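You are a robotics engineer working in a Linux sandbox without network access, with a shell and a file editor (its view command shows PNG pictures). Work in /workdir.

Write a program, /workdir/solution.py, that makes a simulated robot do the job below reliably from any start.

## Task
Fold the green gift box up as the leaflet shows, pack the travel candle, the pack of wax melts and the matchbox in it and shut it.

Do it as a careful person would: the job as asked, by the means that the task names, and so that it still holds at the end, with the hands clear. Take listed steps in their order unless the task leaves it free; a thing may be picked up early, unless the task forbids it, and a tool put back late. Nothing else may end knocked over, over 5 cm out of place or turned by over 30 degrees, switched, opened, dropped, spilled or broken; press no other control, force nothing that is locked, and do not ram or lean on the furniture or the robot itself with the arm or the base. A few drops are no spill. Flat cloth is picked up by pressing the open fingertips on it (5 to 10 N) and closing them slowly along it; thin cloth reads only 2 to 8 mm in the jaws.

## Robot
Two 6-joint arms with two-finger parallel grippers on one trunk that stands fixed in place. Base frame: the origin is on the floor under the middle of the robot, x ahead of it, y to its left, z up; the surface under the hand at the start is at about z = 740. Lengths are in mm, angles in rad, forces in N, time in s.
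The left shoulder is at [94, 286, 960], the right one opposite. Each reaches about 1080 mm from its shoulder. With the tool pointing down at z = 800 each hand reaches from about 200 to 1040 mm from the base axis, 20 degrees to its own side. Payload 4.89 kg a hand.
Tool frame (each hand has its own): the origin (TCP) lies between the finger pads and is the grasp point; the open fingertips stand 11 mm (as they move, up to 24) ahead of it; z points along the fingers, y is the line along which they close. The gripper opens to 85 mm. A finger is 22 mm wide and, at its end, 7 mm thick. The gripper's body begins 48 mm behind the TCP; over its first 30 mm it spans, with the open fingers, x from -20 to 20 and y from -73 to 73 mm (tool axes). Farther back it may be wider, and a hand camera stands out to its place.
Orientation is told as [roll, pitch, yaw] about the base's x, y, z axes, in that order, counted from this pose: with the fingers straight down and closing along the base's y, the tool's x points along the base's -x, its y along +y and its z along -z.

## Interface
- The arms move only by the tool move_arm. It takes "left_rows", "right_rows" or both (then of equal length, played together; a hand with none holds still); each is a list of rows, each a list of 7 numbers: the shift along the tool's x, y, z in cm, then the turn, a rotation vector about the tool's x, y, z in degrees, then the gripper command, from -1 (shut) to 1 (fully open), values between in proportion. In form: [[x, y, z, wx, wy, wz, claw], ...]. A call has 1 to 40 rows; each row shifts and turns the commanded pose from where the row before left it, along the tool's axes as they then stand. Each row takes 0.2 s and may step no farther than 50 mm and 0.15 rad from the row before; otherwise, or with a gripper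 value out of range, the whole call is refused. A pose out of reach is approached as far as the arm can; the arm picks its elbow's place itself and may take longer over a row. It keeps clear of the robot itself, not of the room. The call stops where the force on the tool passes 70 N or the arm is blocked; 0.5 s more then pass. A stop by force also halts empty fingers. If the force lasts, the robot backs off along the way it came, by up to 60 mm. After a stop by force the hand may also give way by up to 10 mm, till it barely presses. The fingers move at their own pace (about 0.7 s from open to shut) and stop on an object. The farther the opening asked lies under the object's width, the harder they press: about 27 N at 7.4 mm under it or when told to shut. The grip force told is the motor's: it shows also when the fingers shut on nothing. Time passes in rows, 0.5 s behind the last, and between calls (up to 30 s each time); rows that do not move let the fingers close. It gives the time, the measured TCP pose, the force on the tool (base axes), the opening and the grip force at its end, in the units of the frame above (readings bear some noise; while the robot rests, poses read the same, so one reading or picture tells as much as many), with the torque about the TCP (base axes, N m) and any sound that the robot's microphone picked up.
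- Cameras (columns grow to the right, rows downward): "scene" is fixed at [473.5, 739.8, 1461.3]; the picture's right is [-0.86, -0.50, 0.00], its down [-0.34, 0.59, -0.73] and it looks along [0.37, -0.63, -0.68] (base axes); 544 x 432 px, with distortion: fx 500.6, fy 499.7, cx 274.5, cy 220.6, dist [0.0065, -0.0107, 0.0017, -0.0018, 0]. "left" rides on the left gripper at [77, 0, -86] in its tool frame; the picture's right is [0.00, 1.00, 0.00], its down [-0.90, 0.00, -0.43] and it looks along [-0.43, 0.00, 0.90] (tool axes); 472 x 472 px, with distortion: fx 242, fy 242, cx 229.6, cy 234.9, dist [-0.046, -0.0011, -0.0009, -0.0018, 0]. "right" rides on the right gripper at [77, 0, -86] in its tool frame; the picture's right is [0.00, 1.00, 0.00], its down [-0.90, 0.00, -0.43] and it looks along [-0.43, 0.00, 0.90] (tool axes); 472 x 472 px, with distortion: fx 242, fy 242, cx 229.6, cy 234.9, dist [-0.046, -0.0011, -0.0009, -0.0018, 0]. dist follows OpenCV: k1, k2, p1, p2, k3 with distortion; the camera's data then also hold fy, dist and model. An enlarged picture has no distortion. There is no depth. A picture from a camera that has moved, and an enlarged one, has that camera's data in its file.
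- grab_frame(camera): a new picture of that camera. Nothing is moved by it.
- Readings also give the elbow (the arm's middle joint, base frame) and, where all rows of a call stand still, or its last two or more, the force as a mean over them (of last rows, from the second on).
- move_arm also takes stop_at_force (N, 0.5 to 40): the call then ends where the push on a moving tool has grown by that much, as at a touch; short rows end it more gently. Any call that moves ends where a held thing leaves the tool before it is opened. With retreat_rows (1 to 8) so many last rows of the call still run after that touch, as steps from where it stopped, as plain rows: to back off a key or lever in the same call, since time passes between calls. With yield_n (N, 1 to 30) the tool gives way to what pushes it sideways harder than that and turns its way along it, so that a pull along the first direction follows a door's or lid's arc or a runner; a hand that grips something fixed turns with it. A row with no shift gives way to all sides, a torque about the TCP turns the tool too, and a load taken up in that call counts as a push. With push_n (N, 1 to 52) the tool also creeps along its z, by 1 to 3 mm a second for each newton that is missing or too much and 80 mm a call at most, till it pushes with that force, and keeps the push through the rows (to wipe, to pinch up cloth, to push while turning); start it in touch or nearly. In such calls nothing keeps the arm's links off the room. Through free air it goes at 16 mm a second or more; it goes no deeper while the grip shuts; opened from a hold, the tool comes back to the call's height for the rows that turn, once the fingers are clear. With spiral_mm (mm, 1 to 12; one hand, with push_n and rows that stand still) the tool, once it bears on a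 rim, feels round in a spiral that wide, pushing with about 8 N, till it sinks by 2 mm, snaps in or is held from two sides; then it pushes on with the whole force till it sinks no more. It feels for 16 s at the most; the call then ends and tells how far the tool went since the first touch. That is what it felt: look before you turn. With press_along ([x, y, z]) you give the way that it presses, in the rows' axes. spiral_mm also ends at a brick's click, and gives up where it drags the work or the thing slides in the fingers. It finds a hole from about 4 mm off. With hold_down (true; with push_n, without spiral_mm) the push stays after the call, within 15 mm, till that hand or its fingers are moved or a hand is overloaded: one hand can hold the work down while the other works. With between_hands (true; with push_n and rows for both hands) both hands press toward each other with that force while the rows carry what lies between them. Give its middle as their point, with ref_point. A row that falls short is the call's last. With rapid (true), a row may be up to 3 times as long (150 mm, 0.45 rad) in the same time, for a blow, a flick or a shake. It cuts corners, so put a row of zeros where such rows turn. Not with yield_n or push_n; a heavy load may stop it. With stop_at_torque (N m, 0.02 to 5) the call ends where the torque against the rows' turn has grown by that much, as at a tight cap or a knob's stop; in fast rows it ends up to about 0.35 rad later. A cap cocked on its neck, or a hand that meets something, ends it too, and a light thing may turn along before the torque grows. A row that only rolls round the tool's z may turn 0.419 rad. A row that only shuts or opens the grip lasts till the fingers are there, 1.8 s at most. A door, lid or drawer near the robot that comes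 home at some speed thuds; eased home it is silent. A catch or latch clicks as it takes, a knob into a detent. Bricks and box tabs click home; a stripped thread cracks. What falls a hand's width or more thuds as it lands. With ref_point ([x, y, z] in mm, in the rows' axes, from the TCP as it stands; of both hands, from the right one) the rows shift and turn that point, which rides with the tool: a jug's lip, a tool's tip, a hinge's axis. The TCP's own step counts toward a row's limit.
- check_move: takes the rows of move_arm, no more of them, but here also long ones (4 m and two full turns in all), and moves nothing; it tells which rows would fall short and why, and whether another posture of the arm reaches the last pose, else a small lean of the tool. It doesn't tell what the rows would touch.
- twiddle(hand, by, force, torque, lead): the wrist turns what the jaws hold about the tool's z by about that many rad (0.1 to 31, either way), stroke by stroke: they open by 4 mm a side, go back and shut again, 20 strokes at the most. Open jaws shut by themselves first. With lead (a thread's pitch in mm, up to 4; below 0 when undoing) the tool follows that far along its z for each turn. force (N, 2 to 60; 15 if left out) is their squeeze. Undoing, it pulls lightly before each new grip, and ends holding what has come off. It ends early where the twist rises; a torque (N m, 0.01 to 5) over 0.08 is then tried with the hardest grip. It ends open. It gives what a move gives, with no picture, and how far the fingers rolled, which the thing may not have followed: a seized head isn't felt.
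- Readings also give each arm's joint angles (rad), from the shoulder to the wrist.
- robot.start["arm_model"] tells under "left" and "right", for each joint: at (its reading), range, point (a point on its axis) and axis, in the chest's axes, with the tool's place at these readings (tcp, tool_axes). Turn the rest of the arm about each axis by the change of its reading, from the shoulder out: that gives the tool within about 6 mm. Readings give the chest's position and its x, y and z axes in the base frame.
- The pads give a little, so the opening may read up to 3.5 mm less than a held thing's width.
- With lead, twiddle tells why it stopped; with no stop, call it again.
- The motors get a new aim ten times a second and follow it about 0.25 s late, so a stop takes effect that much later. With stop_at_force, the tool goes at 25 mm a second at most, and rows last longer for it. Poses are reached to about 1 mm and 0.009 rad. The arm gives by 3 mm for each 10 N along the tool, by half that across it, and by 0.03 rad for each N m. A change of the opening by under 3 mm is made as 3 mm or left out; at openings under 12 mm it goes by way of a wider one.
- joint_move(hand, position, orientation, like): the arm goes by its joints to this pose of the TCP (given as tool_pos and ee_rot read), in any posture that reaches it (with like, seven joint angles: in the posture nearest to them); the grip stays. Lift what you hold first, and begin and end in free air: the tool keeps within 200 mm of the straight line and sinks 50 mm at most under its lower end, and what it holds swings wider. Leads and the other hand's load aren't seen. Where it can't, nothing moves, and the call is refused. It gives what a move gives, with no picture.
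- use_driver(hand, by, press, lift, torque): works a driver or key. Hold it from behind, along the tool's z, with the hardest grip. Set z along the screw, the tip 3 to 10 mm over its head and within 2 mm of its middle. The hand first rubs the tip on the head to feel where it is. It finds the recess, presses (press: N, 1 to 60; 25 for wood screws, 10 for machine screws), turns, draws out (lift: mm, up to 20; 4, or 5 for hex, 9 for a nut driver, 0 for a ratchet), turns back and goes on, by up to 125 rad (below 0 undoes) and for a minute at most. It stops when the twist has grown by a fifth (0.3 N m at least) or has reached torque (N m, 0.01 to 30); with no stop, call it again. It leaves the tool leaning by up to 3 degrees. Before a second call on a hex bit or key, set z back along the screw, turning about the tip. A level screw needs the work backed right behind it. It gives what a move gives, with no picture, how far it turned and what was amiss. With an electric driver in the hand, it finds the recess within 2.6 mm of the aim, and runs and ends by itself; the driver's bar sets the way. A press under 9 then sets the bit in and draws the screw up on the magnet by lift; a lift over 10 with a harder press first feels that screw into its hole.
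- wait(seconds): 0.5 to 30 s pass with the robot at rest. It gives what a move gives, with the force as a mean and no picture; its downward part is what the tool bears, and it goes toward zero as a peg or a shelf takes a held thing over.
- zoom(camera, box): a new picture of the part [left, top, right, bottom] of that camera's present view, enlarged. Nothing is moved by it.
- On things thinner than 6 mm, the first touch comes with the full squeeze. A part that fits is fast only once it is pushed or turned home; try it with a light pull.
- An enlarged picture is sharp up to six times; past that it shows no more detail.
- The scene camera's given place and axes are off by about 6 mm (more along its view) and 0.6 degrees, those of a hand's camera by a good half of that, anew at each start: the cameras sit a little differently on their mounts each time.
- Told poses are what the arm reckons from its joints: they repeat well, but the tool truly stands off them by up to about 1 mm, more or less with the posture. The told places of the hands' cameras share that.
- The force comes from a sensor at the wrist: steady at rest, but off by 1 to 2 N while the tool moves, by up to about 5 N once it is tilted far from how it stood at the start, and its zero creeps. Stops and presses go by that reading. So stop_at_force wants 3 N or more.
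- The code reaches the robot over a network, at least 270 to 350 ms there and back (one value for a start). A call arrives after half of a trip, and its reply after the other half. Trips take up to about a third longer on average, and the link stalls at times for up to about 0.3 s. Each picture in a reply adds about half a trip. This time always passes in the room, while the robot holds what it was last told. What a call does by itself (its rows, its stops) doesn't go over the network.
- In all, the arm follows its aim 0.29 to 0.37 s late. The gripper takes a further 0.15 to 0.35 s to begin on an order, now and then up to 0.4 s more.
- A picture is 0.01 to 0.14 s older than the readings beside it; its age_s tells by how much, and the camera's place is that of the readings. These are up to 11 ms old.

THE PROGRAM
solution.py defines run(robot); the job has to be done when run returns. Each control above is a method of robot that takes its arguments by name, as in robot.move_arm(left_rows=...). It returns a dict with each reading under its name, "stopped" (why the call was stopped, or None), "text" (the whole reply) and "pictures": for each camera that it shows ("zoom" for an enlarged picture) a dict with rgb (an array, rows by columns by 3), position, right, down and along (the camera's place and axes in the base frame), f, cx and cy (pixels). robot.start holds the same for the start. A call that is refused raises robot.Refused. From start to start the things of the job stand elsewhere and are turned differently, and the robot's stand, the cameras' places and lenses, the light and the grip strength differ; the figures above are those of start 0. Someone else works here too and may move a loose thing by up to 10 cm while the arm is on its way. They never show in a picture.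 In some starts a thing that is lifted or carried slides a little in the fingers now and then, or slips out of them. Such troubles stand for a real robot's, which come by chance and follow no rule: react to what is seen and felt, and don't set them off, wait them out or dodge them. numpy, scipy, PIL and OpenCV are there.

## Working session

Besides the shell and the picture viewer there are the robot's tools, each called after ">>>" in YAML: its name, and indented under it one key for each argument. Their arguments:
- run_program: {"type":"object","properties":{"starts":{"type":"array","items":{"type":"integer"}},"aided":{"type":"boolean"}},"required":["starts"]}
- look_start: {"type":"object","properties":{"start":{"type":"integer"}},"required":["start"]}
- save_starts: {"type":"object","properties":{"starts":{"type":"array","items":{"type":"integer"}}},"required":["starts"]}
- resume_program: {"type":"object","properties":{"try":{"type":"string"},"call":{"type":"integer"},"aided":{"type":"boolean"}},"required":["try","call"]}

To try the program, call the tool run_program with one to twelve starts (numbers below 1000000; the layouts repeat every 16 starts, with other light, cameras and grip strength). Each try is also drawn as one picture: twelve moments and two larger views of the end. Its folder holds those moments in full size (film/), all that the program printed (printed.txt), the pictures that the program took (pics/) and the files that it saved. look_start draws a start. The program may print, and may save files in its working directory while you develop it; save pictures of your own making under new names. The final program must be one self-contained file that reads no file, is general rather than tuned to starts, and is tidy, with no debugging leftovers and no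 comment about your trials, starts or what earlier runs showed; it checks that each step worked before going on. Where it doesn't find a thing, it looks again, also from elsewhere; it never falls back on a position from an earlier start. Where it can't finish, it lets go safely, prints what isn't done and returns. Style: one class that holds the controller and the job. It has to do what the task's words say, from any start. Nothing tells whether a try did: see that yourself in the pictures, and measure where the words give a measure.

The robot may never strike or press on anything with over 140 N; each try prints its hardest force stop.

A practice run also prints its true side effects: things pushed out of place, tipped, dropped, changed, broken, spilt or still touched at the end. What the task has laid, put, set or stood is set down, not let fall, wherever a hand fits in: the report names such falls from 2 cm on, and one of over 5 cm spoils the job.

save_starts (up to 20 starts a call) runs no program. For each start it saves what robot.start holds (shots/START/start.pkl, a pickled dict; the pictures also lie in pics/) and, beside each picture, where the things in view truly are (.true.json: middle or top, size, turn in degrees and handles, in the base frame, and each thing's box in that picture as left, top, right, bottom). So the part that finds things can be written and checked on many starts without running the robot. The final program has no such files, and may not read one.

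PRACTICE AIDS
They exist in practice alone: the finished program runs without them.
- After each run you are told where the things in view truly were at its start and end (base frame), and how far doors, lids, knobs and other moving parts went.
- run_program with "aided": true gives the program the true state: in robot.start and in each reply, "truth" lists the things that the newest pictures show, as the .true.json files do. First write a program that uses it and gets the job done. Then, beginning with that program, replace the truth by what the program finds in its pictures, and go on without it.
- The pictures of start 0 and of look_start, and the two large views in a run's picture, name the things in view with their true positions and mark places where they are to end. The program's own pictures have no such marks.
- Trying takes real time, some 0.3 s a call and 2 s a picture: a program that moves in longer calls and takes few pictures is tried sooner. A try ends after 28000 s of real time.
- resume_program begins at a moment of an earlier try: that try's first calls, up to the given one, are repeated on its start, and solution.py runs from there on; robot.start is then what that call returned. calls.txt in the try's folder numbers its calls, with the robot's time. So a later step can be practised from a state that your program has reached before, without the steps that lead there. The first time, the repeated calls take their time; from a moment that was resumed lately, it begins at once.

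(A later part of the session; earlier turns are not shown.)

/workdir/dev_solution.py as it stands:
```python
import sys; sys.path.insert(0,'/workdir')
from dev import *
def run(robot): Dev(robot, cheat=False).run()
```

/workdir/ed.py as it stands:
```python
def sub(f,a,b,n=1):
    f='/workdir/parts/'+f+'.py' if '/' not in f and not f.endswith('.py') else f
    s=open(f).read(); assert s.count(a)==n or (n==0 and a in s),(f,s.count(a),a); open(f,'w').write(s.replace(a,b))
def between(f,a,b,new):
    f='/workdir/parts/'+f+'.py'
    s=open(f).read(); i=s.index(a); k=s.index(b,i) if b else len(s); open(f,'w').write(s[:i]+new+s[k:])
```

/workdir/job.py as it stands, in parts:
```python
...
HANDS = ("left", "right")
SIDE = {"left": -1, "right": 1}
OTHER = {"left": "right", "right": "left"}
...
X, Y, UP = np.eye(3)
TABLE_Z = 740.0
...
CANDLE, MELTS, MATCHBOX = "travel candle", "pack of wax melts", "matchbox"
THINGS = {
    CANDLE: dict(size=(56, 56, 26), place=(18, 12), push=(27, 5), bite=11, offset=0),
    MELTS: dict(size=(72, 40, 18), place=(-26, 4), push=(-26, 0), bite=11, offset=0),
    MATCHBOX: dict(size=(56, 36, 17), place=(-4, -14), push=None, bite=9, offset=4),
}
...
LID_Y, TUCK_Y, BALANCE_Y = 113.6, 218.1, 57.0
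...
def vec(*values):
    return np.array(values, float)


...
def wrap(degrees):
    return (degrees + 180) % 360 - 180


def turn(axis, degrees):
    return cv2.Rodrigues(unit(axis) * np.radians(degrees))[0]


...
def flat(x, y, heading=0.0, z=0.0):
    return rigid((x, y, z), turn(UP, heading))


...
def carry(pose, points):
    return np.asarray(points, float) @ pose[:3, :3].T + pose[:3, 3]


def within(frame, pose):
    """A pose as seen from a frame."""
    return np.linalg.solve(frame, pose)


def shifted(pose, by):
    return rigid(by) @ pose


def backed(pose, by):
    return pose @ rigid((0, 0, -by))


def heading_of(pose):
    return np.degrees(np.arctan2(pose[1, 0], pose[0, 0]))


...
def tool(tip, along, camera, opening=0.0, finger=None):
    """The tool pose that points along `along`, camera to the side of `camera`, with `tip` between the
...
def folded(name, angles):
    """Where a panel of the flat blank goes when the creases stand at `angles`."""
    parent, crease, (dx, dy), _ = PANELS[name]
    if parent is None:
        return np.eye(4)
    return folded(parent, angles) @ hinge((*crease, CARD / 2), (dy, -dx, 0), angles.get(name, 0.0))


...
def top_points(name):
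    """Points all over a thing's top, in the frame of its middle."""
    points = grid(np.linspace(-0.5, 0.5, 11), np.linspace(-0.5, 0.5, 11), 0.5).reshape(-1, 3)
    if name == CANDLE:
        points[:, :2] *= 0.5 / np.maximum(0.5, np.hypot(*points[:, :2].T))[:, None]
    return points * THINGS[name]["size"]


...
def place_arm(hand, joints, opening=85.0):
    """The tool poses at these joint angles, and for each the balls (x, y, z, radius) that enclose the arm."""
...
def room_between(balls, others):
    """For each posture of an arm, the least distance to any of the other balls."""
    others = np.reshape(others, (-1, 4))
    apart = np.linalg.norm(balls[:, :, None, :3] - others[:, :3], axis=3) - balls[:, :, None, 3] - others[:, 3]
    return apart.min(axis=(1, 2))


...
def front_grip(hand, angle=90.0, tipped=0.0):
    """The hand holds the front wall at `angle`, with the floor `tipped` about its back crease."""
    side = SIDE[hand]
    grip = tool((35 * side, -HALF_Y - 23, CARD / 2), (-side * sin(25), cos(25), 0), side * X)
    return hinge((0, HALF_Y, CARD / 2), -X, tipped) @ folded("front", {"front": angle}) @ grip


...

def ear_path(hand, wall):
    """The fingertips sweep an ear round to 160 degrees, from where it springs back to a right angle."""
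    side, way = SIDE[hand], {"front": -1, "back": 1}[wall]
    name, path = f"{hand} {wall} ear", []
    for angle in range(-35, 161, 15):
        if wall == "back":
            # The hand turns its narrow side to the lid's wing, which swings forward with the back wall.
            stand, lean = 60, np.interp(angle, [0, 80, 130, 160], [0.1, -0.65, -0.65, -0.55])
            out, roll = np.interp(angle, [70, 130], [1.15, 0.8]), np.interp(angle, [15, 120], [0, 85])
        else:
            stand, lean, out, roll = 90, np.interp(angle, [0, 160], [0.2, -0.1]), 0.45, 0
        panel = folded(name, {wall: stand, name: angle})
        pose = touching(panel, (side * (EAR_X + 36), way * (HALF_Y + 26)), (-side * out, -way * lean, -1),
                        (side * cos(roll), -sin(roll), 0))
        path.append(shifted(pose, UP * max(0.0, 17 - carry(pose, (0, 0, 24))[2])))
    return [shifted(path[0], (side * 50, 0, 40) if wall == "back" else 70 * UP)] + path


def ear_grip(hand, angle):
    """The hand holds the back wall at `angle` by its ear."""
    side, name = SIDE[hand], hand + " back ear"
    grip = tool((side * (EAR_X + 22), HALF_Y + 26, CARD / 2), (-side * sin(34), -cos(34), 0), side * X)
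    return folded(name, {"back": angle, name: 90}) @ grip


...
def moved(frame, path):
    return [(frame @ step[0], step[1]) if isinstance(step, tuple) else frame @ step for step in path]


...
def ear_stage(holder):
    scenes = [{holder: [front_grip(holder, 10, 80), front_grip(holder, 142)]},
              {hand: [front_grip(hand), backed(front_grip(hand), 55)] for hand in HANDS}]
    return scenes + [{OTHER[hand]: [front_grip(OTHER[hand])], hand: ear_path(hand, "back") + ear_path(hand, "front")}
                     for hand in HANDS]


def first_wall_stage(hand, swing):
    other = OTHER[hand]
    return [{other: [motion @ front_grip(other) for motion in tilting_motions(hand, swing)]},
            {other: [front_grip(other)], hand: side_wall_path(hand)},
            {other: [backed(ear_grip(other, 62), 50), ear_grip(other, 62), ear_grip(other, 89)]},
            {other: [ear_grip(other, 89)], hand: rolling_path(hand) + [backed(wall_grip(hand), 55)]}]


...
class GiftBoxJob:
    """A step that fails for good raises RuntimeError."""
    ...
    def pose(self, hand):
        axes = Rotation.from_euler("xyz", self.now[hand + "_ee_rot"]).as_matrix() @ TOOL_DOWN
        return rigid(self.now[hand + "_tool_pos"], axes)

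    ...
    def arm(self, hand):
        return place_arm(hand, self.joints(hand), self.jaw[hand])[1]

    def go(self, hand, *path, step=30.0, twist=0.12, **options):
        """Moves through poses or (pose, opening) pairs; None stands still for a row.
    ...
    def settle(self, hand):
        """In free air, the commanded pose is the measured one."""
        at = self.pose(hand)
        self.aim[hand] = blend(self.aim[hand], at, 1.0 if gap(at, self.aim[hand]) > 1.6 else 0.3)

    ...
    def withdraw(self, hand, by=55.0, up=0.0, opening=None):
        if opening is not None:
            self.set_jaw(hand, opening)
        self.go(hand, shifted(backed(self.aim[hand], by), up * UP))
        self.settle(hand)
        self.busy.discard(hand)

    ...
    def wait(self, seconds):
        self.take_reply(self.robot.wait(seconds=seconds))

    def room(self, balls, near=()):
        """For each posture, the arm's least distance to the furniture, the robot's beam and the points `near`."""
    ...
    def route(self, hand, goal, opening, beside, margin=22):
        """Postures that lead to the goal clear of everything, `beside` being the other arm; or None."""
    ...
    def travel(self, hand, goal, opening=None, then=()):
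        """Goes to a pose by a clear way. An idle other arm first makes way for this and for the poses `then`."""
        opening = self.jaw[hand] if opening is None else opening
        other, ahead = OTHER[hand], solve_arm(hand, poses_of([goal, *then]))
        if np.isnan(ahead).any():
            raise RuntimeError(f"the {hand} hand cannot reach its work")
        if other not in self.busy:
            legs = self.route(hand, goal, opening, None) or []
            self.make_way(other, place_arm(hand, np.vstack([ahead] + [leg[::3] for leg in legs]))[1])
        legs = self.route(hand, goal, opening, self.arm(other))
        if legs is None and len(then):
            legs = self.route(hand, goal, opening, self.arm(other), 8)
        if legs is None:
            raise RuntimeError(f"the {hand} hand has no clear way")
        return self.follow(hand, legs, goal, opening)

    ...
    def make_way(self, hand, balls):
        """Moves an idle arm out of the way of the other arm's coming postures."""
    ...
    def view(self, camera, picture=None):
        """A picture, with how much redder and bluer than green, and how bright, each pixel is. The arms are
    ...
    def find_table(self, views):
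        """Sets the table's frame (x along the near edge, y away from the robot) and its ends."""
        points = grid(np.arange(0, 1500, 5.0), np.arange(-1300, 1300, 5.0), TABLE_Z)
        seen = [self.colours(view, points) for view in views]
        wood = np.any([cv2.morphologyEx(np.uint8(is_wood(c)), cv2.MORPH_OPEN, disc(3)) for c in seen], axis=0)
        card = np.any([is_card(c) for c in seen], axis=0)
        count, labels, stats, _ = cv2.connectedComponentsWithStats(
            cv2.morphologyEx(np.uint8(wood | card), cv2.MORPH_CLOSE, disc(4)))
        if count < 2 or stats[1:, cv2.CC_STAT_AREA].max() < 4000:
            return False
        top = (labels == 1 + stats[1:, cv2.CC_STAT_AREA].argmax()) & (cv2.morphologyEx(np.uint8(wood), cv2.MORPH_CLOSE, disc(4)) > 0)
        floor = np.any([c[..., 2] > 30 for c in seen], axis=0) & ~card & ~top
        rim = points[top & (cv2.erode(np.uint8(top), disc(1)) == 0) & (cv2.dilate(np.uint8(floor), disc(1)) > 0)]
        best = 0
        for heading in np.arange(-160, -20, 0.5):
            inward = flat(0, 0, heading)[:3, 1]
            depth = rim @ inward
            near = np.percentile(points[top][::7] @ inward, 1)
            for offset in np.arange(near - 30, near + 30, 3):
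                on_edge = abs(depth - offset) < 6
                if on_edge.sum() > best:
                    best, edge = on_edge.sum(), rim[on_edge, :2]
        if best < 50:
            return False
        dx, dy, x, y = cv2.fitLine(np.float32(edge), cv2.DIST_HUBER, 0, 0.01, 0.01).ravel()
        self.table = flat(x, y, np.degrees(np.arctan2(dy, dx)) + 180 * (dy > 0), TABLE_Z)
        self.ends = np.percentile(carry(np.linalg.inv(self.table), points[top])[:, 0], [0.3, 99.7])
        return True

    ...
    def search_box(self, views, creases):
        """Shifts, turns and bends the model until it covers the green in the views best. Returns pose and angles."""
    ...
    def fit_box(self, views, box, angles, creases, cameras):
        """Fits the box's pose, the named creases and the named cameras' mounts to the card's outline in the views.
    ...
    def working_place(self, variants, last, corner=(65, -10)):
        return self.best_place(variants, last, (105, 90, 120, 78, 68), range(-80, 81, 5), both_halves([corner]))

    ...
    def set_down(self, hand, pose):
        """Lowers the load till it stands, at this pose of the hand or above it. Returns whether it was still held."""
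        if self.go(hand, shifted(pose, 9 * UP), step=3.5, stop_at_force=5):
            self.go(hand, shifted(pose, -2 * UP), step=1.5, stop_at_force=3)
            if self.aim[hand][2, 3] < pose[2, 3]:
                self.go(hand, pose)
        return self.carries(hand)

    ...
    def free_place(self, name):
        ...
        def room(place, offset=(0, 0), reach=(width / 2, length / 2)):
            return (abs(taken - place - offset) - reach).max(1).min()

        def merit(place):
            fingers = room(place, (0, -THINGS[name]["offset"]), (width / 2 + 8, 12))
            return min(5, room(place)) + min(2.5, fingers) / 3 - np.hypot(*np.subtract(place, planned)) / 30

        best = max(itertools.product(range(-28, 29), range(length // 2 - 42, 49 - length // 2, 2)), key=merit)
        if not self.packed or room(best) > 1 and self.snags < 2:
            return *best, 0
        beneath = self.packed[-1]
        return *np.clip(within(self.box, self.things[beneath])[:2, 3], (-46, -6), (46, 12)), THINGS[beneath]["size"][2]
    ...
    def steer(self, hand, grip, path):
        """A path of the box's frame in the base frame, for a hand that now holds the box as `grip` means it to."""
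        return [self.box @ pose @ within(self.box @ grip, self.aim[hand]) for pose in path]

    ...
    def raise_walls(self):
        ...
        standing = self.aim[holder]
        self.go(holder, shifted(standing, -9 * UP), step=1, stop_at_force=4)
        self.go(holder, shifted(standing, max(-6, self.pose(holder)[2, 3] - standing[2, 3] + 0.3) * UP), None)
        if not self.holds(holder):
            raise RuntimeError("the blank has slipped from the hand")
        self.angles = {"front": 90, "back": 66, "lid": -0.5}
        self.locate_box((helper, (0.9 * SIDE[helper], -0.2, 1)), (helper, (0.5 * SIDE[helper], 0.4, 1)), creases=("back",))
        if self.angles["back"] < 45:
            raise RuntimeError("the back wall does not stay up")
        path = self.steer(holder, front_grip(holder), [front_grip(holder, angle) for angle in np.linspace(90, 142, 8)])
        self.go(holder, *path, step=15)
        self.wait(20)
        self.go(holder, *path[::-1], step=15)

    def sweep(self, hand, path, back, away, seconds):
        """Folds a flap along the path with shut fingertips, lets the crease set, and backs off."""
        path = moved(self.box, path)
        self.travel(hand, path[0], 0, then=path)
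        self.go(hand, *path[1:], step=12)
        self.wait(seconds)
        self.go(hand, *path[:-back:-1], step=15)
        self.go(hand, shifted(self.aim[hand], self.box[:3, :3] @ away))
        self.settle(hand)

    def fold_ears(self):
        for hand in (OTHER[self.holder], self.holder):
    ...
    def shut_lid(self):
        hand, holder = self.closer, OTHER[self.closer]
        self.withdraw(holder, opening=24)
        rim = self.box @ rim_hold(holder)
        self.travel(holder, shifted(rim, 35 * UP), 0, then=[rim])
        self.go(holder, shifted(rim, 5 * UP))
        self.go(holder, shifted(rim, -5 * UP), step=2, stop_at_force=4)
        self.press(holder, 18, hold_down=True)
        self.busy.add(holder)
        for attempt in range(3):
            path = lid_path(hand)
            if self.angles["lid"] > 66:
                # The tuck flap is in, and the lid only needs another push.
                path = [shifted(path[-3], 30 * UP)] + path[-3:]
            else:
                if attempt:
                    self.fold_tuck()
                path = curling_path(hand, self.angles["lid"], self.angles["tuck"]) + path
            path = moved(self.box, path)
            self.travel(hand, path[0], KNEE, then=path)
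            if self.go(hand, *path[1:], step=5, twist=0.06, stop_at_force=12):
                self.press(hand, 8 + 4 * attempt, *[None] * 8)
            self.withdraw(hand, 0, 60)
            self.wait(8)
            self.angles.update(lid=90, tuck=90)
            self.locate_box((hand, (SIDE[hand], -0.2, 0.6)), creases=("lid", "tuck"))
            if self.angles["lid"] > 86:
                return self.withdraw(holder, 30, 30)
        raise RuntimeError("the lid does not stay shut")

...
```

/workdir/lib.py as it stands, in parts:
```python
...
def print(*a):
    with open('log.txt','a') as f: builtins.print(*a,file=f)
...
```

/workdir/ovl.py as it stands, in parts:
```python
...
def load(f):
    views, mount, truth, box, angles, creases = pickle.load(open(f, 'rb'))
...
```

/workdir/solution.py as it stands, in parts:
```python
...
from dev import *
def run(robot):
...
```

>>> resume_program:
  try: "054_start404"
  call: 289
  aided: true

```text
start 404: the program ran to its end; ended at 790 s after 12 calls; force stops 0; side effects: none; picture: runs/062_start404/film.png
truly, at the start (base frame, mm): green gift box middle [759.0, 210.0, 741.0], turned -83.0 degrees; travel candle middle [677.0, 501.0, 753.0], turned 105.0 degrees; green gift box inside top [763.0, 210.0, 742.0], turned -83.0 degrees; pack of wax melts middle [948.0, -70.0, 749.0], turned 45.0 degrees; matchbox middle [711.0, -110.0, 748.0], turned 26.0 degrees; green gift box right front ear middle [691.0, 89.0, 741.0], turned to -0.0 degrees (shut 90.0, open 0.0); green gift box left front ear middle [664.0, 311.0, 741.0], turned to -0.0 degrees (shut 90.0, open 0.0); green gift box right inner wall middle [781.0, 26.0, 741.0], turned to 0.0 degrees (shut 90.0, open 0.0); green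 gift box front wall middle [676.0, 200.0, 741.0], turned to 0.0 degrees (shut 90.0, open 0.0); green gift box right wall top middle [778.0, 58.0, 741.0], turned to 0.0 degrees (shut 90.0, open 0.0); green gift box right outer wall middle [774.0, 90.0, 741.0], turned to -0.0 degrees (shut 90.0, open 0.0); green gift box left outer wall middle [744.0, 330.0, 741.0], turned to -0.0 degrees (shut 90.0, open 0.0); green gift box left wall top middle [740.0, 362.0, 741.0], turned to 0.0 degrees (shut 90.0, open 0.0); green gift box left inner wall middle [736.0, 393.0, 741.0], turned to 0.0 degrees (shut 90.0, open 0.0)
truly, at the end (base frame, mm): green gift box middle [703.0, 211.0, 741.0], turned -90.0 degrees; travel candle middle [719.0, 166.0, 755.0], turned 75.0 degrees; green gift box inside top [707.0, 211.0, 742.0], turned -90.0 degrees; pack of wax melts middle [712.0, 268.0, 751.0], turned -11.0 degrees; matchbox middle [689.0, 218.0, 750.0], turned 0.0 degrees; green gift box front wall middle [649.0, 211.0, 771.0], turned to 89.4 degrees (shut 90.0, open 0.0); green gift box lid middle [759.0, 211.0, 853.0], turned to -1.4 degrees (shut 90.0, open 0.0); green gift box left wall top middle [703.0, 300.0, 801.0], turned to 88.4 degrees (shut 90.0, open 0.0); green gift box right wall top middle [703.0, 123.0, 801.0], turned to 88.9 degrees (shut 90.0, open 0.0); green gift box left inner wall middle [703.0, 297.0, 772.0], turned to 90.9 degrees (shut 90.0, open 0.0); green gift box back wall middle [757.0, 211.0, 771.0], turned to 89.4 degrees (shut 90.0, open 0.0); green gift box left outer wall middle [703.0, 302.0, 771.0], turned to 89.5 degrees (shut 90.0, open 0.0); green gift box tuck flap middle [762.0, 211.0, 933.0], turned to 0.3 degrees (shut 90.0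, open 0.0); green gift box right inner wall middle [703.0, 125.0, 772.0], turned to 90.4 degrees (shut 90.0, open 0.0); green gift box right outer wall middle [703.0, 120.0, 771.0], turned to 89.6 degrees (shut 90.0, open 0.0); green gift box left lid wing middle [759.0, 316.0, 855.0], turned to 0.3 degrees (shut 90.0, open 0.0)
truly, parts that move: green gift box right front ear turns from 90 (shut) to 0 (open) degrees: -0 at the start, -4.7 to 155 on the way, 89.6 at the end; green gift box left front ear turns from 90 (shut) to 0 (open) degrees: -0 at the start, -4.7 to 155.3 on the way, 89.5 at the end; green gift box right inner wall turns from 90 (shut) to 0 (open) degrees: 0 at the start, 0 to 96.4 on the way, 90.4 at the end; green gift box front wall turns from 90 (shut) to 0 (open) degrees: 0 at the start, -15.4 to 141.8 on the way, 89.4 at the end; green gift box right wall top turns from 90 (shut) to 0 (open) degrees: 0 at the start, 0 to 102.3 on the way, 88.9 at the end; green gift box right outer wall turns from 90 (shut) to 0 (open) degrees: -0 at the start, -0.5 to 90.6 on the way, 89.6 at the end; green gift box left outer wall turns from 90 (shut) to 0 (open) degrees: -0 at the start, -1.3 to 90.7 on the way, 89.5 at the end; green gift box left wall top turns from 90 (shut) to 0 (open) degrees: 0 at the start, 0 to 100.2 on the way, 88.4 at the end
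start tip [ -7.4 -16.7  16.9] 36.0 [1.0, 0.0, 1.6] candle [45. 16. 15.] 75 melts [-53.   8.  11.] -8 matchbox [ -7. -14.  18.] 0
0 tip [ -7.4 -16.5  15. ] 36.0 [0.7, -0.3, 1.2] candle [45. 16. 15.] 75 melts [-53.   8.  11.] -8 matchbox [ -7. -14.  16.] 0
1 tip [ -7.4 -16.5  13.1] 36.0 [0.3, -0.5, 1.6] candle [45. 16. 15.] 75 melts [-54.   8.  11.] -9 matchbox [ -7. -14.  14.] 0
2 tip [ -7.2 -16.7  11.1] 36.0 [-0.3, -0.3, 1.3] candle [45. 16. 15.] 75 melts [-54.   8.  11.] -9 matchbox [ -7. -14.  12.] 0
3 tip [ -7.3 -16.8   9.5] 36.0 [0.7, 0.0, 2.2] candle [45. 16. 15.] 75 melts [-55.   9.  11.] -9 matchbox [ -7. -14.  10.] 0
4 tip [ -7.3 -16.8   9.5] 36.0 [-0.7, -0.8, 7.2] candle [45. 16. 15.] 75 melts [-55.   9.  11.] -9 matchbox [ -7. -14.  10.] 0
open tip [ -7.3 -16.9   9.5] 40.0 [0.4, -0.1, 1.0] candle [45. 16. 15.] 75 melts [-57.   9.  11.] -11 matchbox [ -7. -14.  10.] 0
out tip [ -7.4 -31.7  90.1] 40.0 [1.0, 0.1, 0.7] candle [45. 16. 15.] 75 melts [-57.   9.  11.] -11 matchbox [ -7. -14.  10.] 0
```

```bash
cd /workdir; cat > packstat.py <<'E'
import sys,glob,pickle
from job import *
np.set_printoptions(precision=0, suppress=True, linewidth=200)
for f in sorted(sum((glob.glob(f'/workdir/runs/{p}*/mark_7.pkl') for p in sys.argv[1:]),[])):
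    d,n,T=pickle.load(open(f,'rb')); b=T['green gift box']; B=flat(*b['centre'][:2],b['yaw'],TABLE_Z); out=[]
    for name in THINGS:
        p=within(B,flat(*T[name]['centre'][:2],T[name]['yaw'],T[name]['centre'][2])); e=within(d['box'],d['things'][name]); x=carry(p,top_points(name))[:,0]
        out.append(f"{name.split()[-1][:3]} {p[0,3]:3.0f},{p[1,3]:3.0f}"+('' if name==CANDLE else f",{wrap(2*(heading_of(p)-90))/2:3.0f}")+f" e{e[0,3]-p[0,3]:+.0f}"+(f' |{abs(x).max():.0f}|' if name!=MATCHBOX else ''))
    print(f.split('/')[-2][:3],f.split('/')[-2][9:].rjust(3),*out,'box e%+.0f'%within(B,d['box'])[0,3], d['closer'][0], sep='  ')
E
python3 packstat.py 048 053 057
```

```text
048  128  can  44, 14 e-2 |72|  mel -54,  7, -2 e-1 |75|  mat  -4,-13, -1 e-0  box e-1  l
048  129  can  47, 17 e-1 |75|  mel -55,  5,  4 e-1 |77|  mat  -3, -9,  0 e-0  box e+1  l
048  130  can  46, 13 e-2 |74|  mel -54,  7, -8 e-1 |79|  mat  -4,-14,  0 e+0  box e-0  l
048  131  can  44, 16 e+0 |72|  mel -52, 10, -3 e+0 |74|  mat  -5,-12,  0 e-1  box e-0  l
048  132  can  47, 16 e-0 |75|  mel -48,  7,  0 e+0 |68|  mat -44,  8,  0 e-4  box e+3  l
048  135  can  44, 12 e+0 |72|  mel -58,  8, -9 e+0 |83|  mat  -8,-13,  1 e+1  box e-1  l
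048  137  can  45, 15 e-1 |73|  mel -54,  4,  0 e-1 |74|  mat  -5,-11,  0 e+0  box e-1  l
048  139  can  44, 14 e-0 |72|  mel -52,  3,  3 e-1 |74|  mat  -2,-13,  0 e-1  box e+1  l
048  141  can  44, 16 e+0 |72|  mel -51, 12,  0 e-1 |71|  mat  -3,-14,  0 e-1  box e+1  r
048  142  can  44, 15 e+0 |72|  mel -52,  3,  3 e-0 |74|  mat  -4,-14,  1 e-0  box e+0  r
048  143  can  48, 16 e+0 |76|  mel -52,  7, -7 e-1 |76|  mat  -6, -6,  1 e-1  box e+1  l
053  220  can  45, 14 e+0 |73|  mel -51,  3,  4 e-0 |73|  mat  -9,  2,  1 e-1  box e-1  l
053  300  can  45, 15 e-1 |73|  mel -52,  7, -2 e-0 |73|  mat  -6,-12,  0 e-1  box e+1  l
053  301  can  44, 15 e+0 |72|  mel -52,  4,  2 e-1 |74|  mat  -8,-14,  0 e-1  box e-1  r
053  302  can  44, 14 e-0 |72|  mel -52,  6,  2 e+0 |73|  mat  -8,-14,  0 e+0  box e+0  r
053  303  can  44, 14 e+0 |72|  mel -54,  8, -5 e-0 |77|  mat  -8,-13,  0 e+1  box e-0  l
053  304  can  44, 13 e-1 |72|  mel -56,  6, -5 e-1 |79|  mat  -8,-14,  0 e-0  box e+0  l
053  305  can  44, 15 e-0 |72|  mel -52,  6, -2 e-0 |73|  mat  -8,-13,  0 e-0  box e+1  l
053  306  can  45, 13 e-0 |73|  mel -52,  5,  3 e-0 |74|  mat  -8,-10, -1 e-0  box e-0  l
053  307  can  43, 13 e-0 |71|  mel -52,  6,  1 e-1 |73|  mat -10,-14, -1 e-0  box e-0  l
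053  308  can  47, 16 e-0 |75|  mel -53,  7, -1 e-1 |74|  mat  -4,-12,  0 e-0  box e+1  l
053  309  can  45, 15 e+1 |73|  mel -54,  8, -5 e+1 |77|  mat  -6,-13,  0 e+0  box e+1  l
053  310  can  47, 16 e-1 |75|  mel -53,  9, -6 e-1 |77|  mat  -5,-14,  0 e-1  box e+2  l
057  403  can  44, 13 e-0 |72|  mel -52,  6,  0 e+1 |72|  mat  -8,-14,  0 e-1  box e-0  l
057  404  can  47, 16 e-1 |75|  mel -54,  6, -1 e-1 |75|  mat  -5,-14,  0 e-1  box e+1  l
057  405  can  45, 17 e-0 |73|  mel -52,  8, -2 e-1 |73|  mat  -6,-14,  0 e-0  box e+1  l
057  415  can  46, 19 e-0 |74|  mel -55, 15, -4 e-1 |78|  mat  -8, -6,  0 e-1  box e-0  l
```

```bash
cd /workdir
cat > /tmp/q.py <<'E'
import sys; sys.path.insert(0,'/workdir')
from ovl import *
from multiprocessing import Pool
def one(f):
    j, views, truth, t, creases = load(f)
    if 'back' not in creases or 'B' not in truth: return
    out=[]
    for cr in (creases, (*creases,'lid')):
        b, a, q = j.fit_box(views, *j.search_box(views, cr), cr, [])
        out += [a['back']-truth['B']['now'], a['lid'], np.hypot(*within(t,b)[:2,3])]
    return (len(creases), 'front' in creases, truth['B']['now']>75), out+[truth['LID']['now']]
fs=sorted(glob.glob('/workdir/runs/05[37]_*/v_*_box.pkl'))
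with Pool(4) as p: R=[r for r in p.map(one,fs) if r]
np.set_printoptions(precision=1)
for k in sorted({r[0] for r in R}):
    A=np.array([r[1] for r in R if r[0]==k]); print(k,len(A),'mean',A.mean(0),'sd',A.std(0),'max',abs(A).max(0))
E
nproc; OMP_NUM_THREADS=1 timeout 550 python3 /tmp/q.py
```

```text
2
(1, False, False) 16 mean [ 0.7 -0.5  1.   1.1 -1.1  1.   0. ] sd [0.3 0.  0.6 0.5 0.7 0.5 0.2] max [1.2 0.5 1.9 2.5 2.6 1.8 0.5]
(2, False, False) 16 mean [-0.1 -0.5  0.9 -1.1  1.   1.  -0.5] sd [0.6 0.  0.5 0.7 1.1 0.5 0.1] max [1.8 0.5 2.  2.7 2.8 2.  1.1]
(2, False, True) 16 mean [-0.  -0.5  1.  -1.2  1.2  1.2 -0.5] sd [0.4 0.  0.6 1.1 1.3 0.6 0.1] max [1.  0.5 2.6 5.  5.6 2.5 1.1]
(3, True, False) 16 mean [ 0.2 -0.5  1.4 -0.6  0.7  1.4 -0.5] sd [0.3 0.  0.9 1.  1.2 0.9 0.1] max [0.8 0.5 4.3 2.1 2.8 4.2 1.1]
(4, False, False) 32 mean [ 0.3 -0.5  1.1  0.  -0.1  1.1 -0.6] sd [0.4 0.  0.7 1.2 1.5 0.7 0.2] max [1.  0.5 3.1 3.3 3.4 3.1 1.2]
```

```bash
cd /workdir; cat > /tmp/e.py <<'E'
import sys; sys.path.insert(0,'/workdir')
from ed import *
# 1 table: near edge is a long side
sub('d_see', """            inward = flat(0, 0, heading)[:3, 1]
            depth = rim @ inward
            near = np.percentile(points[top][::7] @ inward, 1)
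            for offset in np.arange(near - 30, near + 30, 3):
                on_edge = abs(depth - offset) < 6
                if on_edge.sum() > best:
""", """            axes = turn(UP, heading)
            depth, (low, high) = rim @ axes[:, 1], np.percentile(points[top][::7] @ axes, (1, 99), axis=0)
            for offset in np.arange(low[1] - 30, low[1] + 30, 3):
                on_edge = abs(depth - offset) < 6
                # The near edge is one of the long sides.
                if on_edge.sum() > best and (high - low).argmax() == 0:
""")
# 2 travel
sub('c_move', """        if other not in self.busy:
            legs = self.route(hand, goal, opening, None) or []
            self.make_way(other, place_arm(hand, np.vstack([ahead] + [leg[::3] for leg in legs]))[1])
""", """        if hand not in self.busy:
            self.settle(hand)
        if other not in self.busy:
            legs = self.route(hand, goal, opening, None) or []
            self.make_way(other, place_arm(hand, np.vstack([ahead] + [leg[::3] for leg in legs]))[1])
        if room_between(place_arm(hand, ahead[0], opening)[1], self.arm(other))[0] < -15:
            raise RuntimeError(f"the {other} arm is in the way")
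""")
# 3 lid kept back
sub('b_paths', """def ear_path(hand, wall):""", '''def leaning_path(hand):
    """The fingertips lean the back wall and the lid away from the box's floor."""
    side = SIDE[hand]
    return [tool(carry(folded("lid", {"back": angle}), (side * 60, LID_Y + 35, 7)), (-0.8 * side, 0.6, -1), -Y)
            for angle in (88, 66, 44)]


def ear_path(hand, wall):''')
sub('b_paths', """    scenes = [{holder: [front_grip(holder, 10, 80), front_grip(holder, 142)]},
""", """    scenes = [{holder: [front_grip(holder, 10, 80)]},
              {holder: [front_grip(holder), front_grip(holder, 142)], OTHER[holder]: leaning_path(OTHER[holder])},
""")
sub('g_fold', """            raise RuntimeError("the back wall does not stay up")
        path = self.steer(holder, front_grip(holder), [front_grip(holder, angle) for angle in np.linspace(90, 142, 8)])
        self.go(holder, *path, step=15)
        self.wait(20)
        self.go(holder, *path[::-1], step=15)
""", """            raise RuntimeError("the back wall does not stay up")
        self.set_front_wall(holder, helper)

    def set_front_wall(self, holder, helper):
        \"\"\"The helper keeps the lid back meanwhile, or the holder's wrist would catch on the lid's wing.\"\"\"
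        leaning = moved(self.box, leaning_path(helper))
        self.travel(helper, leaning[0], 0, then=leaning)
        self.go(helper, *leaning[1:], step=12)
        self.busy.add(helper)
        path = self.steer(holder, front_grip(holder), [front_grip(holder, angle) for angle in np.linspace(90, 142, 8)])
        self.go(holder, *path, step=15)
        self.wait(20)
        self.go(holder, *path[::-1], step=15)
        self.go(helper, *leaning[::-1], step=15)
        self.withdraw(helper, 30)
        self.angles["back"] = 60
""")
# 4 packing
sub('a_head', "place=(18, 12), push=(27, 5)", "place=(18, 12), push=(29, 7)")
sub('a_head', "place=(-26, 4), push=(-26, 0)", "place=(-26, 4), push=(-24, 0)")
sub('a_head', "place=(-4, -14), push=None", "place=(-2, -16), push=None")
sub('f_things', """        if self.go(hand, shifted(pose, 9 * UP), step=3.5, stop_at_force=5):
            self.go(hand, shifted(pose, -2 * UP), step=1.5, stop_at_force=3)
            if self.aim[hand][2, 3] < pose[2, 3]:
                self.go(hand, pose)
""", """        if self.go(hand, shifted(pose, 9 * UP), step=3.5, stop_at_force=5):
            touched = not self.go(hand, shifted(pose, -2 * UP), step=1.5, stop_at_force=3)
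            if touched and self.aim[hand][2, 3] < pose[2, 3]:
                self.go(hand, pose)
""")
sub('f_things', """        def merit(place):
            fingers = room(place, (0, -THINGS[name]["offset"]), (width / 2 + 8, 12))
            return min(5, room(place)) + min(2.5, fingers) / 3 - np.hypot(*np.subtract(place, planned)) / 30

        best = max(itertools.product(range(-28, 29), range(length // 2 - 42, 49 - length // 2, 2)), key=merit)
        if not self.packed or room(best) > 1 and self.snags < 2:
            return *best, 0
""", """        def finger_room(place, thickness):
            return room(place, (0, -THINGS[name]["offset"]), (width / 2 + thickness, 12))

        def merit(place):
            return min(3.5, room(place)) + min(2, finger_room(place, 9)) / 1.5 - np.hypot(*np.subtract(place, planned)) / 30

        best = max(itertools.product(range(-28, 29), range(length // 2 - 44, 49 - length // 2, 2)), key=merit)
        if not self.packed or room(best) > 1 and self.snags < 2:
            # A finger thickens above its tip. In a narrow gap it stays a little higher, or it would wedge a neighbour aside.
            return *best, 7 * (finger_room(best, 15) < 0)
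""")
sub('g_fold', 'if self.angles["lid"] > 66:', 'if self.angles["lid"] > 58:')
E
python3 /tmp/e.py && ./build && python3 - <<'E'
import sys; sys.path.insert(0,'/workdir')
import pickle,glob
from job import *
np.set_printoptions(precision=0, suppress=True, linewidth=200)
class R: pass
o=[]
for d in sorted(glob.glob('/workdir/shots/*/start.pkl'), key=lambda p:int(p.split('/')[-2])):
    r=R(); r.start=pickle.load(open(d,'rb')); j=GiftBoxJob(r)
    ok=j.find_table([j.view(c,p) for c,p in j.first_pictures.items()])
    o.append(f"{d.split('/')[-2]}:{int(ok)},{heading_of(j.table):.0f},{j.table[:2,3]@j.table[:2,1]:.0f},{np.ptp(j.ends):.0f}")
print(*o)
E
cat rfake.py | head -50
```

```text
0:1,-90,583,1187 1:1,-90,585,1185 2:1,-90,626,1208 3:1,-91,633,1212 4:1,-90,580,1210 5:1,-90,590,1186 6:1,-91,623,1260 7:1,-91,582,1199 8:1,-134,294,1219 9:1,-90,626,1200 10:1,-90,588,1189 11:1,-90,580,1205 12:1,-90,585,1181 13:1,-134,582,1091 14:1,-134,595,1192 15:1,-90,576,1191 16:1,-90,581,1198 17:1,-91,582,1191 19:1,-91,611,1206 24:1,-134,293,1164 29:1,-134,580,1189 30:1,-134,576,1184 41:1,-91,632,1189 408:1,-134,287,1211 1029:1,-90,584,1196 2002:1,-89,627,1183 3006:1,-135,578,1223 50011:1,-90,581,1211 777777:1,-90,581,1187
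"""dry run on random layouts: python3 rfake.py first count"""
from fake import *
import io, contextlib
from multiprocessing import Pool
def one(seed):
    g=np.random.default_rng(seed); U=g.uniform
    kind=g.choice(5,p=[.55,.25,.12,.08,0]) if seed<1000 else seed//1000-1
    rob,base=[((U(120,270),U(-640,-570),90),0),((U(120,270),U(-640,-570),134),13),((U(650,780),U(-340,-270),134),8),((U(-80,120),U(-640,-570),90),0),((U(120,270),U(-640,-570),46),0)][kind]
    if base==0: base=int(g.choice([0,1,2,3,4,5,7,9,10,11,12,15]))
    f=Fake(base); tb=np.linalg.inv(flat(*rob)); tb[2,3]=TABLE_Z
    while 1:
        b=flat(U(-80,140),U(100,230),g.choice([U(-60,60),U(-180,180)])); P=carry(b,card_points({}))
        if P[:,1].min()>0 and P[:,1].max()<440: break
    put=lambda n,p: f.T.__setitem__(n,dict(centre=(tb@p)[:3,3],yaw=heading_of(tb@p)))
    put('green gift box',b); done=[]
    for n,xs in ((CANDLE,(-420,-120)),(MELTS,(150,440)),(MATCHBOX,(110,440))):
        for _ in range(999):
            p=flat(U(*xs),U(50,420),U(-180,180)); w=(tb@p)[:2,3]
            if np.linalg.norm(P[:,:2]-p[:2,3],axis=1).min()>45 and all(gap(p,q)>90 for q in done) and np.linalg.norm(w)<1120 and min(np.linalg.norm(w-(60,s*420)) for s in (-1,1))<1020: break
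        put(n,p); done.append(p)
    class R(Dry):
        def find_table(s,v): s.table,s.ends=tb,vec(-600,600); return True
    j=R(f); out=io.StringIO(); t=time.time()
    with contextlib.redirect_stdout(out):
        try:
            for what,step in j.steps(): step()
            j.stand_clear()
        except Exception as e: print('   FAIL',what,repr(e),[f'{x.name}:{x.lineno}' for x in traceback.extract_tb(e.__traceback__)][-3:])
    o=out.getvalue(); takes=o.count('take '); lines=[l for l in re.sub(r'   take \S+ \S+ lean \S+ \S+ True','',o).split('\n') if l.strip()]
    return f"{seed} k{kind} rob({rob[0]:.0f},{rob[1]:.0f}) takes {takes} calls {f.n} cpu {time.time()-t:.0f}"+''.join('\n'+l[:210] for l in lines[-3:]), bool(lines) or takes>7
if __name__=='__main__':
    seeds=range(int(sys.argv[1]),int(sys.argv[1])+int(sys.argv[2]))
    with Pool(os.cpu_count()) as p: res=p.map(one,seeds,1)
    for r,bad in res:
        if bad: print(r)
    print(sum(b for _,b in res),'of',len(res),'flagged')
```

```bash
cd /workdir; export OMP_NUM_THREADS=1; (python3 fake.py 0 1 2 3 4 5 6 7 408 29 > /tmp/f1.txt 2>&1 &  python3 fake.py 8 9 10 11 12 13 14 15 24 30 > /tmp/f2.txt 2>&1; wait); cat /tmp/f1.txt /tmp/f2.txt | sed -E 's/   take \S+ \S+ lean \S+ \S+ True//g' | cut -c1-200
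```

```text
== 0
   end right left 301 calls 51 pics 844 s; cpu 11
== 1
   end right left 332 calls 56 pics 911 s; cpu 12
== 2
   end left left 309 calls 52 pics 861 s; cpu 11
== 3
   end left left 334 calls 58 pics 924 s; cpu 16
== 4
   end right left 313 calls 52 pics 869 s; cpu 17
== 5
   end right left 301 calls 51 pics 846 s; cpu 10
== 6
   3 ['travel:791', 'look:880', 'roam:1166', 'survey:1247'] {'right room': (-124, 0)}
   end right left 312 calls 52 pics 875 s; cpu 15
== 7
   end right left 330 calls 55 pics 902 s; cpu 11
== 408
   end right left 311 calls 52 pics 871 s; cpu 14
== 29
   end right right 339 calls 60 pics 943 s; cpu 24
== 8
   end right left 313 calls 52 pics 877 s; cpu 15
== 9
   end left left 324 calls 57 pics 897 s; cpu 10
== 10
   end right left 301 calls 51 pics 837 s; cpu 10
== 11
   end right left 312 calls 52 pics 870 s; cpu 11
== 12
   end right left 301 calls 51 pics 840 s; cpu 11
== 13
   end right right 335 calls 58 pics 924 s; cpu 21
== 14
   end right right 325 calls 56 pics 895 s; cpu 16
== 15
   end right left 297 calls 52 pics 842 s; cpu 10
== 24
   end right left 311 calls 52 pics 869 s; cpu 14
== 30
   FAIL RuntimeError('the left hand cannot reach its work') ['<module>:85', 'g:77', 'fold_side_walls:1774', 'grip_card:1539', 'travel:778']
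   end right right 157 calls 33 pics 455 s; cpu 11
```

```bash
cd /workdir; python3 - <<'E'
from ed import *
sub('b_paths', "[backed(ear_grip(other, 62), 50), ear_grip(other, 62), ear_grip(other, 89)]", "[backed(ear_grip(other, 57), 50), ear_grip(other, 57), ear_grip(other, 89)]")
E
./build; grep -h "fit.* B " runs/05[37]*/log.txt | grep " F " | sed -E 's/.* B ([0-9]+)\/([0-9]+).*/\1/' | sort | uniq -c | tr '\n' ' '; export OMP_NUM_THREADS=1; (python3 fake.py 30 14 3006 > /tmp/f1.txt 2>&1 &  python3 fake.py 13 29 8 > /tmp/f2.txt 2>&1; wait); cat /tmp/f1.txt /tmp/f2.txt | sed -E 's/   take \S+ \S+ lean \S+ \S+ True//g' | cut -c1-200; python3 rfake.py 2000 14; python3 rfake.py 3000 10;  python3 rfake.py 1000 14
```

```text
      9 65       6 66       1 67 == 30
   end right right 338 calls 57 pics 922 s; cpu 17
== 14
   end right right 336 calls 57 pics 917 s; cpu 17
== 3006
   end right right 336 calls 57 pics 923 s; cpu 21
== 13
   end right right 335 calls 58 pics 930 s; cpu 21
== 29
   end right right 339 calls 60 pics 946 s; cpu 25
== 8
   end right left 313 calls 52 pics 877 s; cpu 15
2002 k1 rob(219,-629) takes 0 calls 6 cpu 15
   FAIL find the blank and the things RuntimeError('the table has no place where both hands can fold the box') ['g:77', 'survey:1265', 'plan:1239']
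2008 k1 rob(247,-639) takes 0 calls 6 cpu 14
   FAIL find the blank and the things RuntimeError('the table has no place where both hands can fold the box') ['g:77', 'survey:1265', 'plan:1239']
2 of 14 flagged
0 of 10 flagged
0 of 14 flagged
```

```bash
cd /workdir; export OMP_NUM_THREADS=1; mkdir -p /tmp/old && cp good_052.py /tmp/old/job.py && cp fake.py rfake.py /tmp/old/ && (cd /tmp/old; python3 rfake.py 2002 1 & python3 rfake.py 2008 1; wait); cat > /tmp/q.py <<'E'
import sys; sys.path.insert(0,'/workdir')
import pickle,glob
from job import *
np.set_printoptions(precision=0, suppress=True, linewidth=200)
class R: pass
for n in (13,14,29,30,3006):
    r=R(); r.start=pickle.load(open(f'/workdir/shots/{n}/start.pkl','rb')); j=GiftBoxJob(r)
    j.find_table([j.view(c,p) for c,p in j.first_pictures.items()]); t=j.table@flat(j.ends[1]-600,0); print(n, np.linalg.inv(t)[:2,3], heading_of(np.linalg.inv(t)))
E
python3 /tmp/q.py; grep -h "^table -13" runs/0[45]*/log.txt | cut -c1-50 | sort | uniq | head -20
```

```text
0 of 1 flagged
0 of 1 flagged
13 [ 138. -582.] 133.96629333496097
14 [ 248. -595.] 133.81795120239258
29 [  39. -580.] 134.25723648071292
30 [ 239. -576.] 134.27887725830078
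3006 [ 210. -578.] 134.72724914550784
table -134.6 d=591 ends [-605.3  580. ] clutter 19
table -134.7 d=592 ends [-687.1  549.2] clutter 95
table -134.7 d=596 ends [-462.8  753.3] clutter 17
table -134.8 d=589 ends [-661.6  536.7] clutter 15
table -134.8 d=594 ends [-403.6  800.6] clutter 85
table -135.0 d=594 ends [-560.3  634.5] clutter 11
table -135.1 d=284 ends [-507.4  727.3] clutter 12
table -135.1 d=289 ends [-505.4  706. ] clutter 12
table -135.1 d=587 ends [-301.6  886.8] clutter 10
table -135.2 d=280 ends [-618.8  625.5] clutter 13
```

```bash
cd /workdir; export OMP_NUM_THREADS=1; cat > /tmp/q.py <<'E'
import sys; sys.path.insert(0,'/workdir')
import job
from job import *
np.set_printoptions(precision=0, suppress=True, linewidth=200)
def mk(rob):
    j=GiftBoxJob.__new__(GiftBoxJob); j.table=np.linalg.inv(flat(*rob)); j.table[2,3]=TABLE_Z; j.ends=vec(-600,600)
    j.clutter=cKDTree([(x, y) for x in range(-220, 221, 10) for y in range(450, 640, 10)]+[(-520, 560), (520, 560)]); return j
for rob in ((219,-629,134),(247,-639,134),(248,-595,134),(39,-580,134),(720,-290,134),(200,-630,90)):
    j=mk(rob)
    for h in HANDS:
        s=ear_stage(h); old=[{h:[front_grip(h,10,80),front_grip(h,142)]}]+s[2:]
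        a=j.working_place({0:(0,old)},(0,)); b=j.working_place({0:(0,s)},(0,))
        f=j.working_place({w:(w/20,first_wall_stage(h,w)) for w in (0,30,65)},a[1]) if np.isfinite(a[0]) else (np.inf,)
        print(rob,h,'old %.1f'%a[0],a[1],'new %.1f'%b[0],b[1],'first %.1f'%f[0])
E
python3 /tmp/q.py | sed 's/np.float64//g'
```

```text
(219, -629, 134) left old 9.4 ((210.0), 68, 60) new 9.4 ((210.0), 68, 60) first 5.5
(219, -629, 134) right old 3.6 ((60.0), 90, 35) new 3.6 ((60.0), 90, 35) first 15.4
(247, -639, 134) left old 9.4 ((210.0), 68, 60) new 9.4 ((210.0), 68, 60) first 5.9
(247, -639, 134) right old 3.7 ((30.0), 78, 35) new 3.7 ((30.0), 78, 35) first inf
(248, -595, 134) left old 6.1 ((150.0), 68, 50) new 6.1 ((150.0), 68, 50) first 2.9
(248, -595, 134) right old 3.0 ((0.0), 90, 30) new 3.0 ((0.0), 90, 30) first 6.9
(39, -580, 134) left old 30.3 ((60.0), 68, 45) new 30.3 ((60.0), 68, 45) first 3.6
(39, -580, 134) right old 2.2 ((0.0), 105, 30) new 2.2 ((0.0), 105, 30) first 7.2
(720, -290, 134) left old 3.1 ((60.0), 105, 35) new 3.1 ((60.0), 105, 35) first 3.9
(720, -290, 134) right old 3.3 ((90.0), 105, 30) new 3.3 ((90.0), 105, 30) first 1.0
(200, -630, 90) left old 1.0 ((0.0), 105, 0) new 1.0 ((0.0), 105, 0) first 2.9
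(200, -630, 90) right old 2.0 ((30.0), 105, -15) new 2.0 ((30.0), 105, -15) first 0.6
```

```bash
cd /workdir; python3 - <<'E'
from ed import *
sub('b_paths', "[backed(ear_grip(other, 57), 50), ear_grip(other, 57), ear_grip(other, 89)]", "[backed(ear_grip(other, 62), 50), ear_grip(other, 62), ear_grip(other, 89)]")
sub('g_fold', """        self.withdraw(helper, 30)
        self.angles["back"] = 60
""", """        self.withdraw(helper, 30)
""")
E
./build; cp dev_solution.py solution.py
```

```text
(no output)
```

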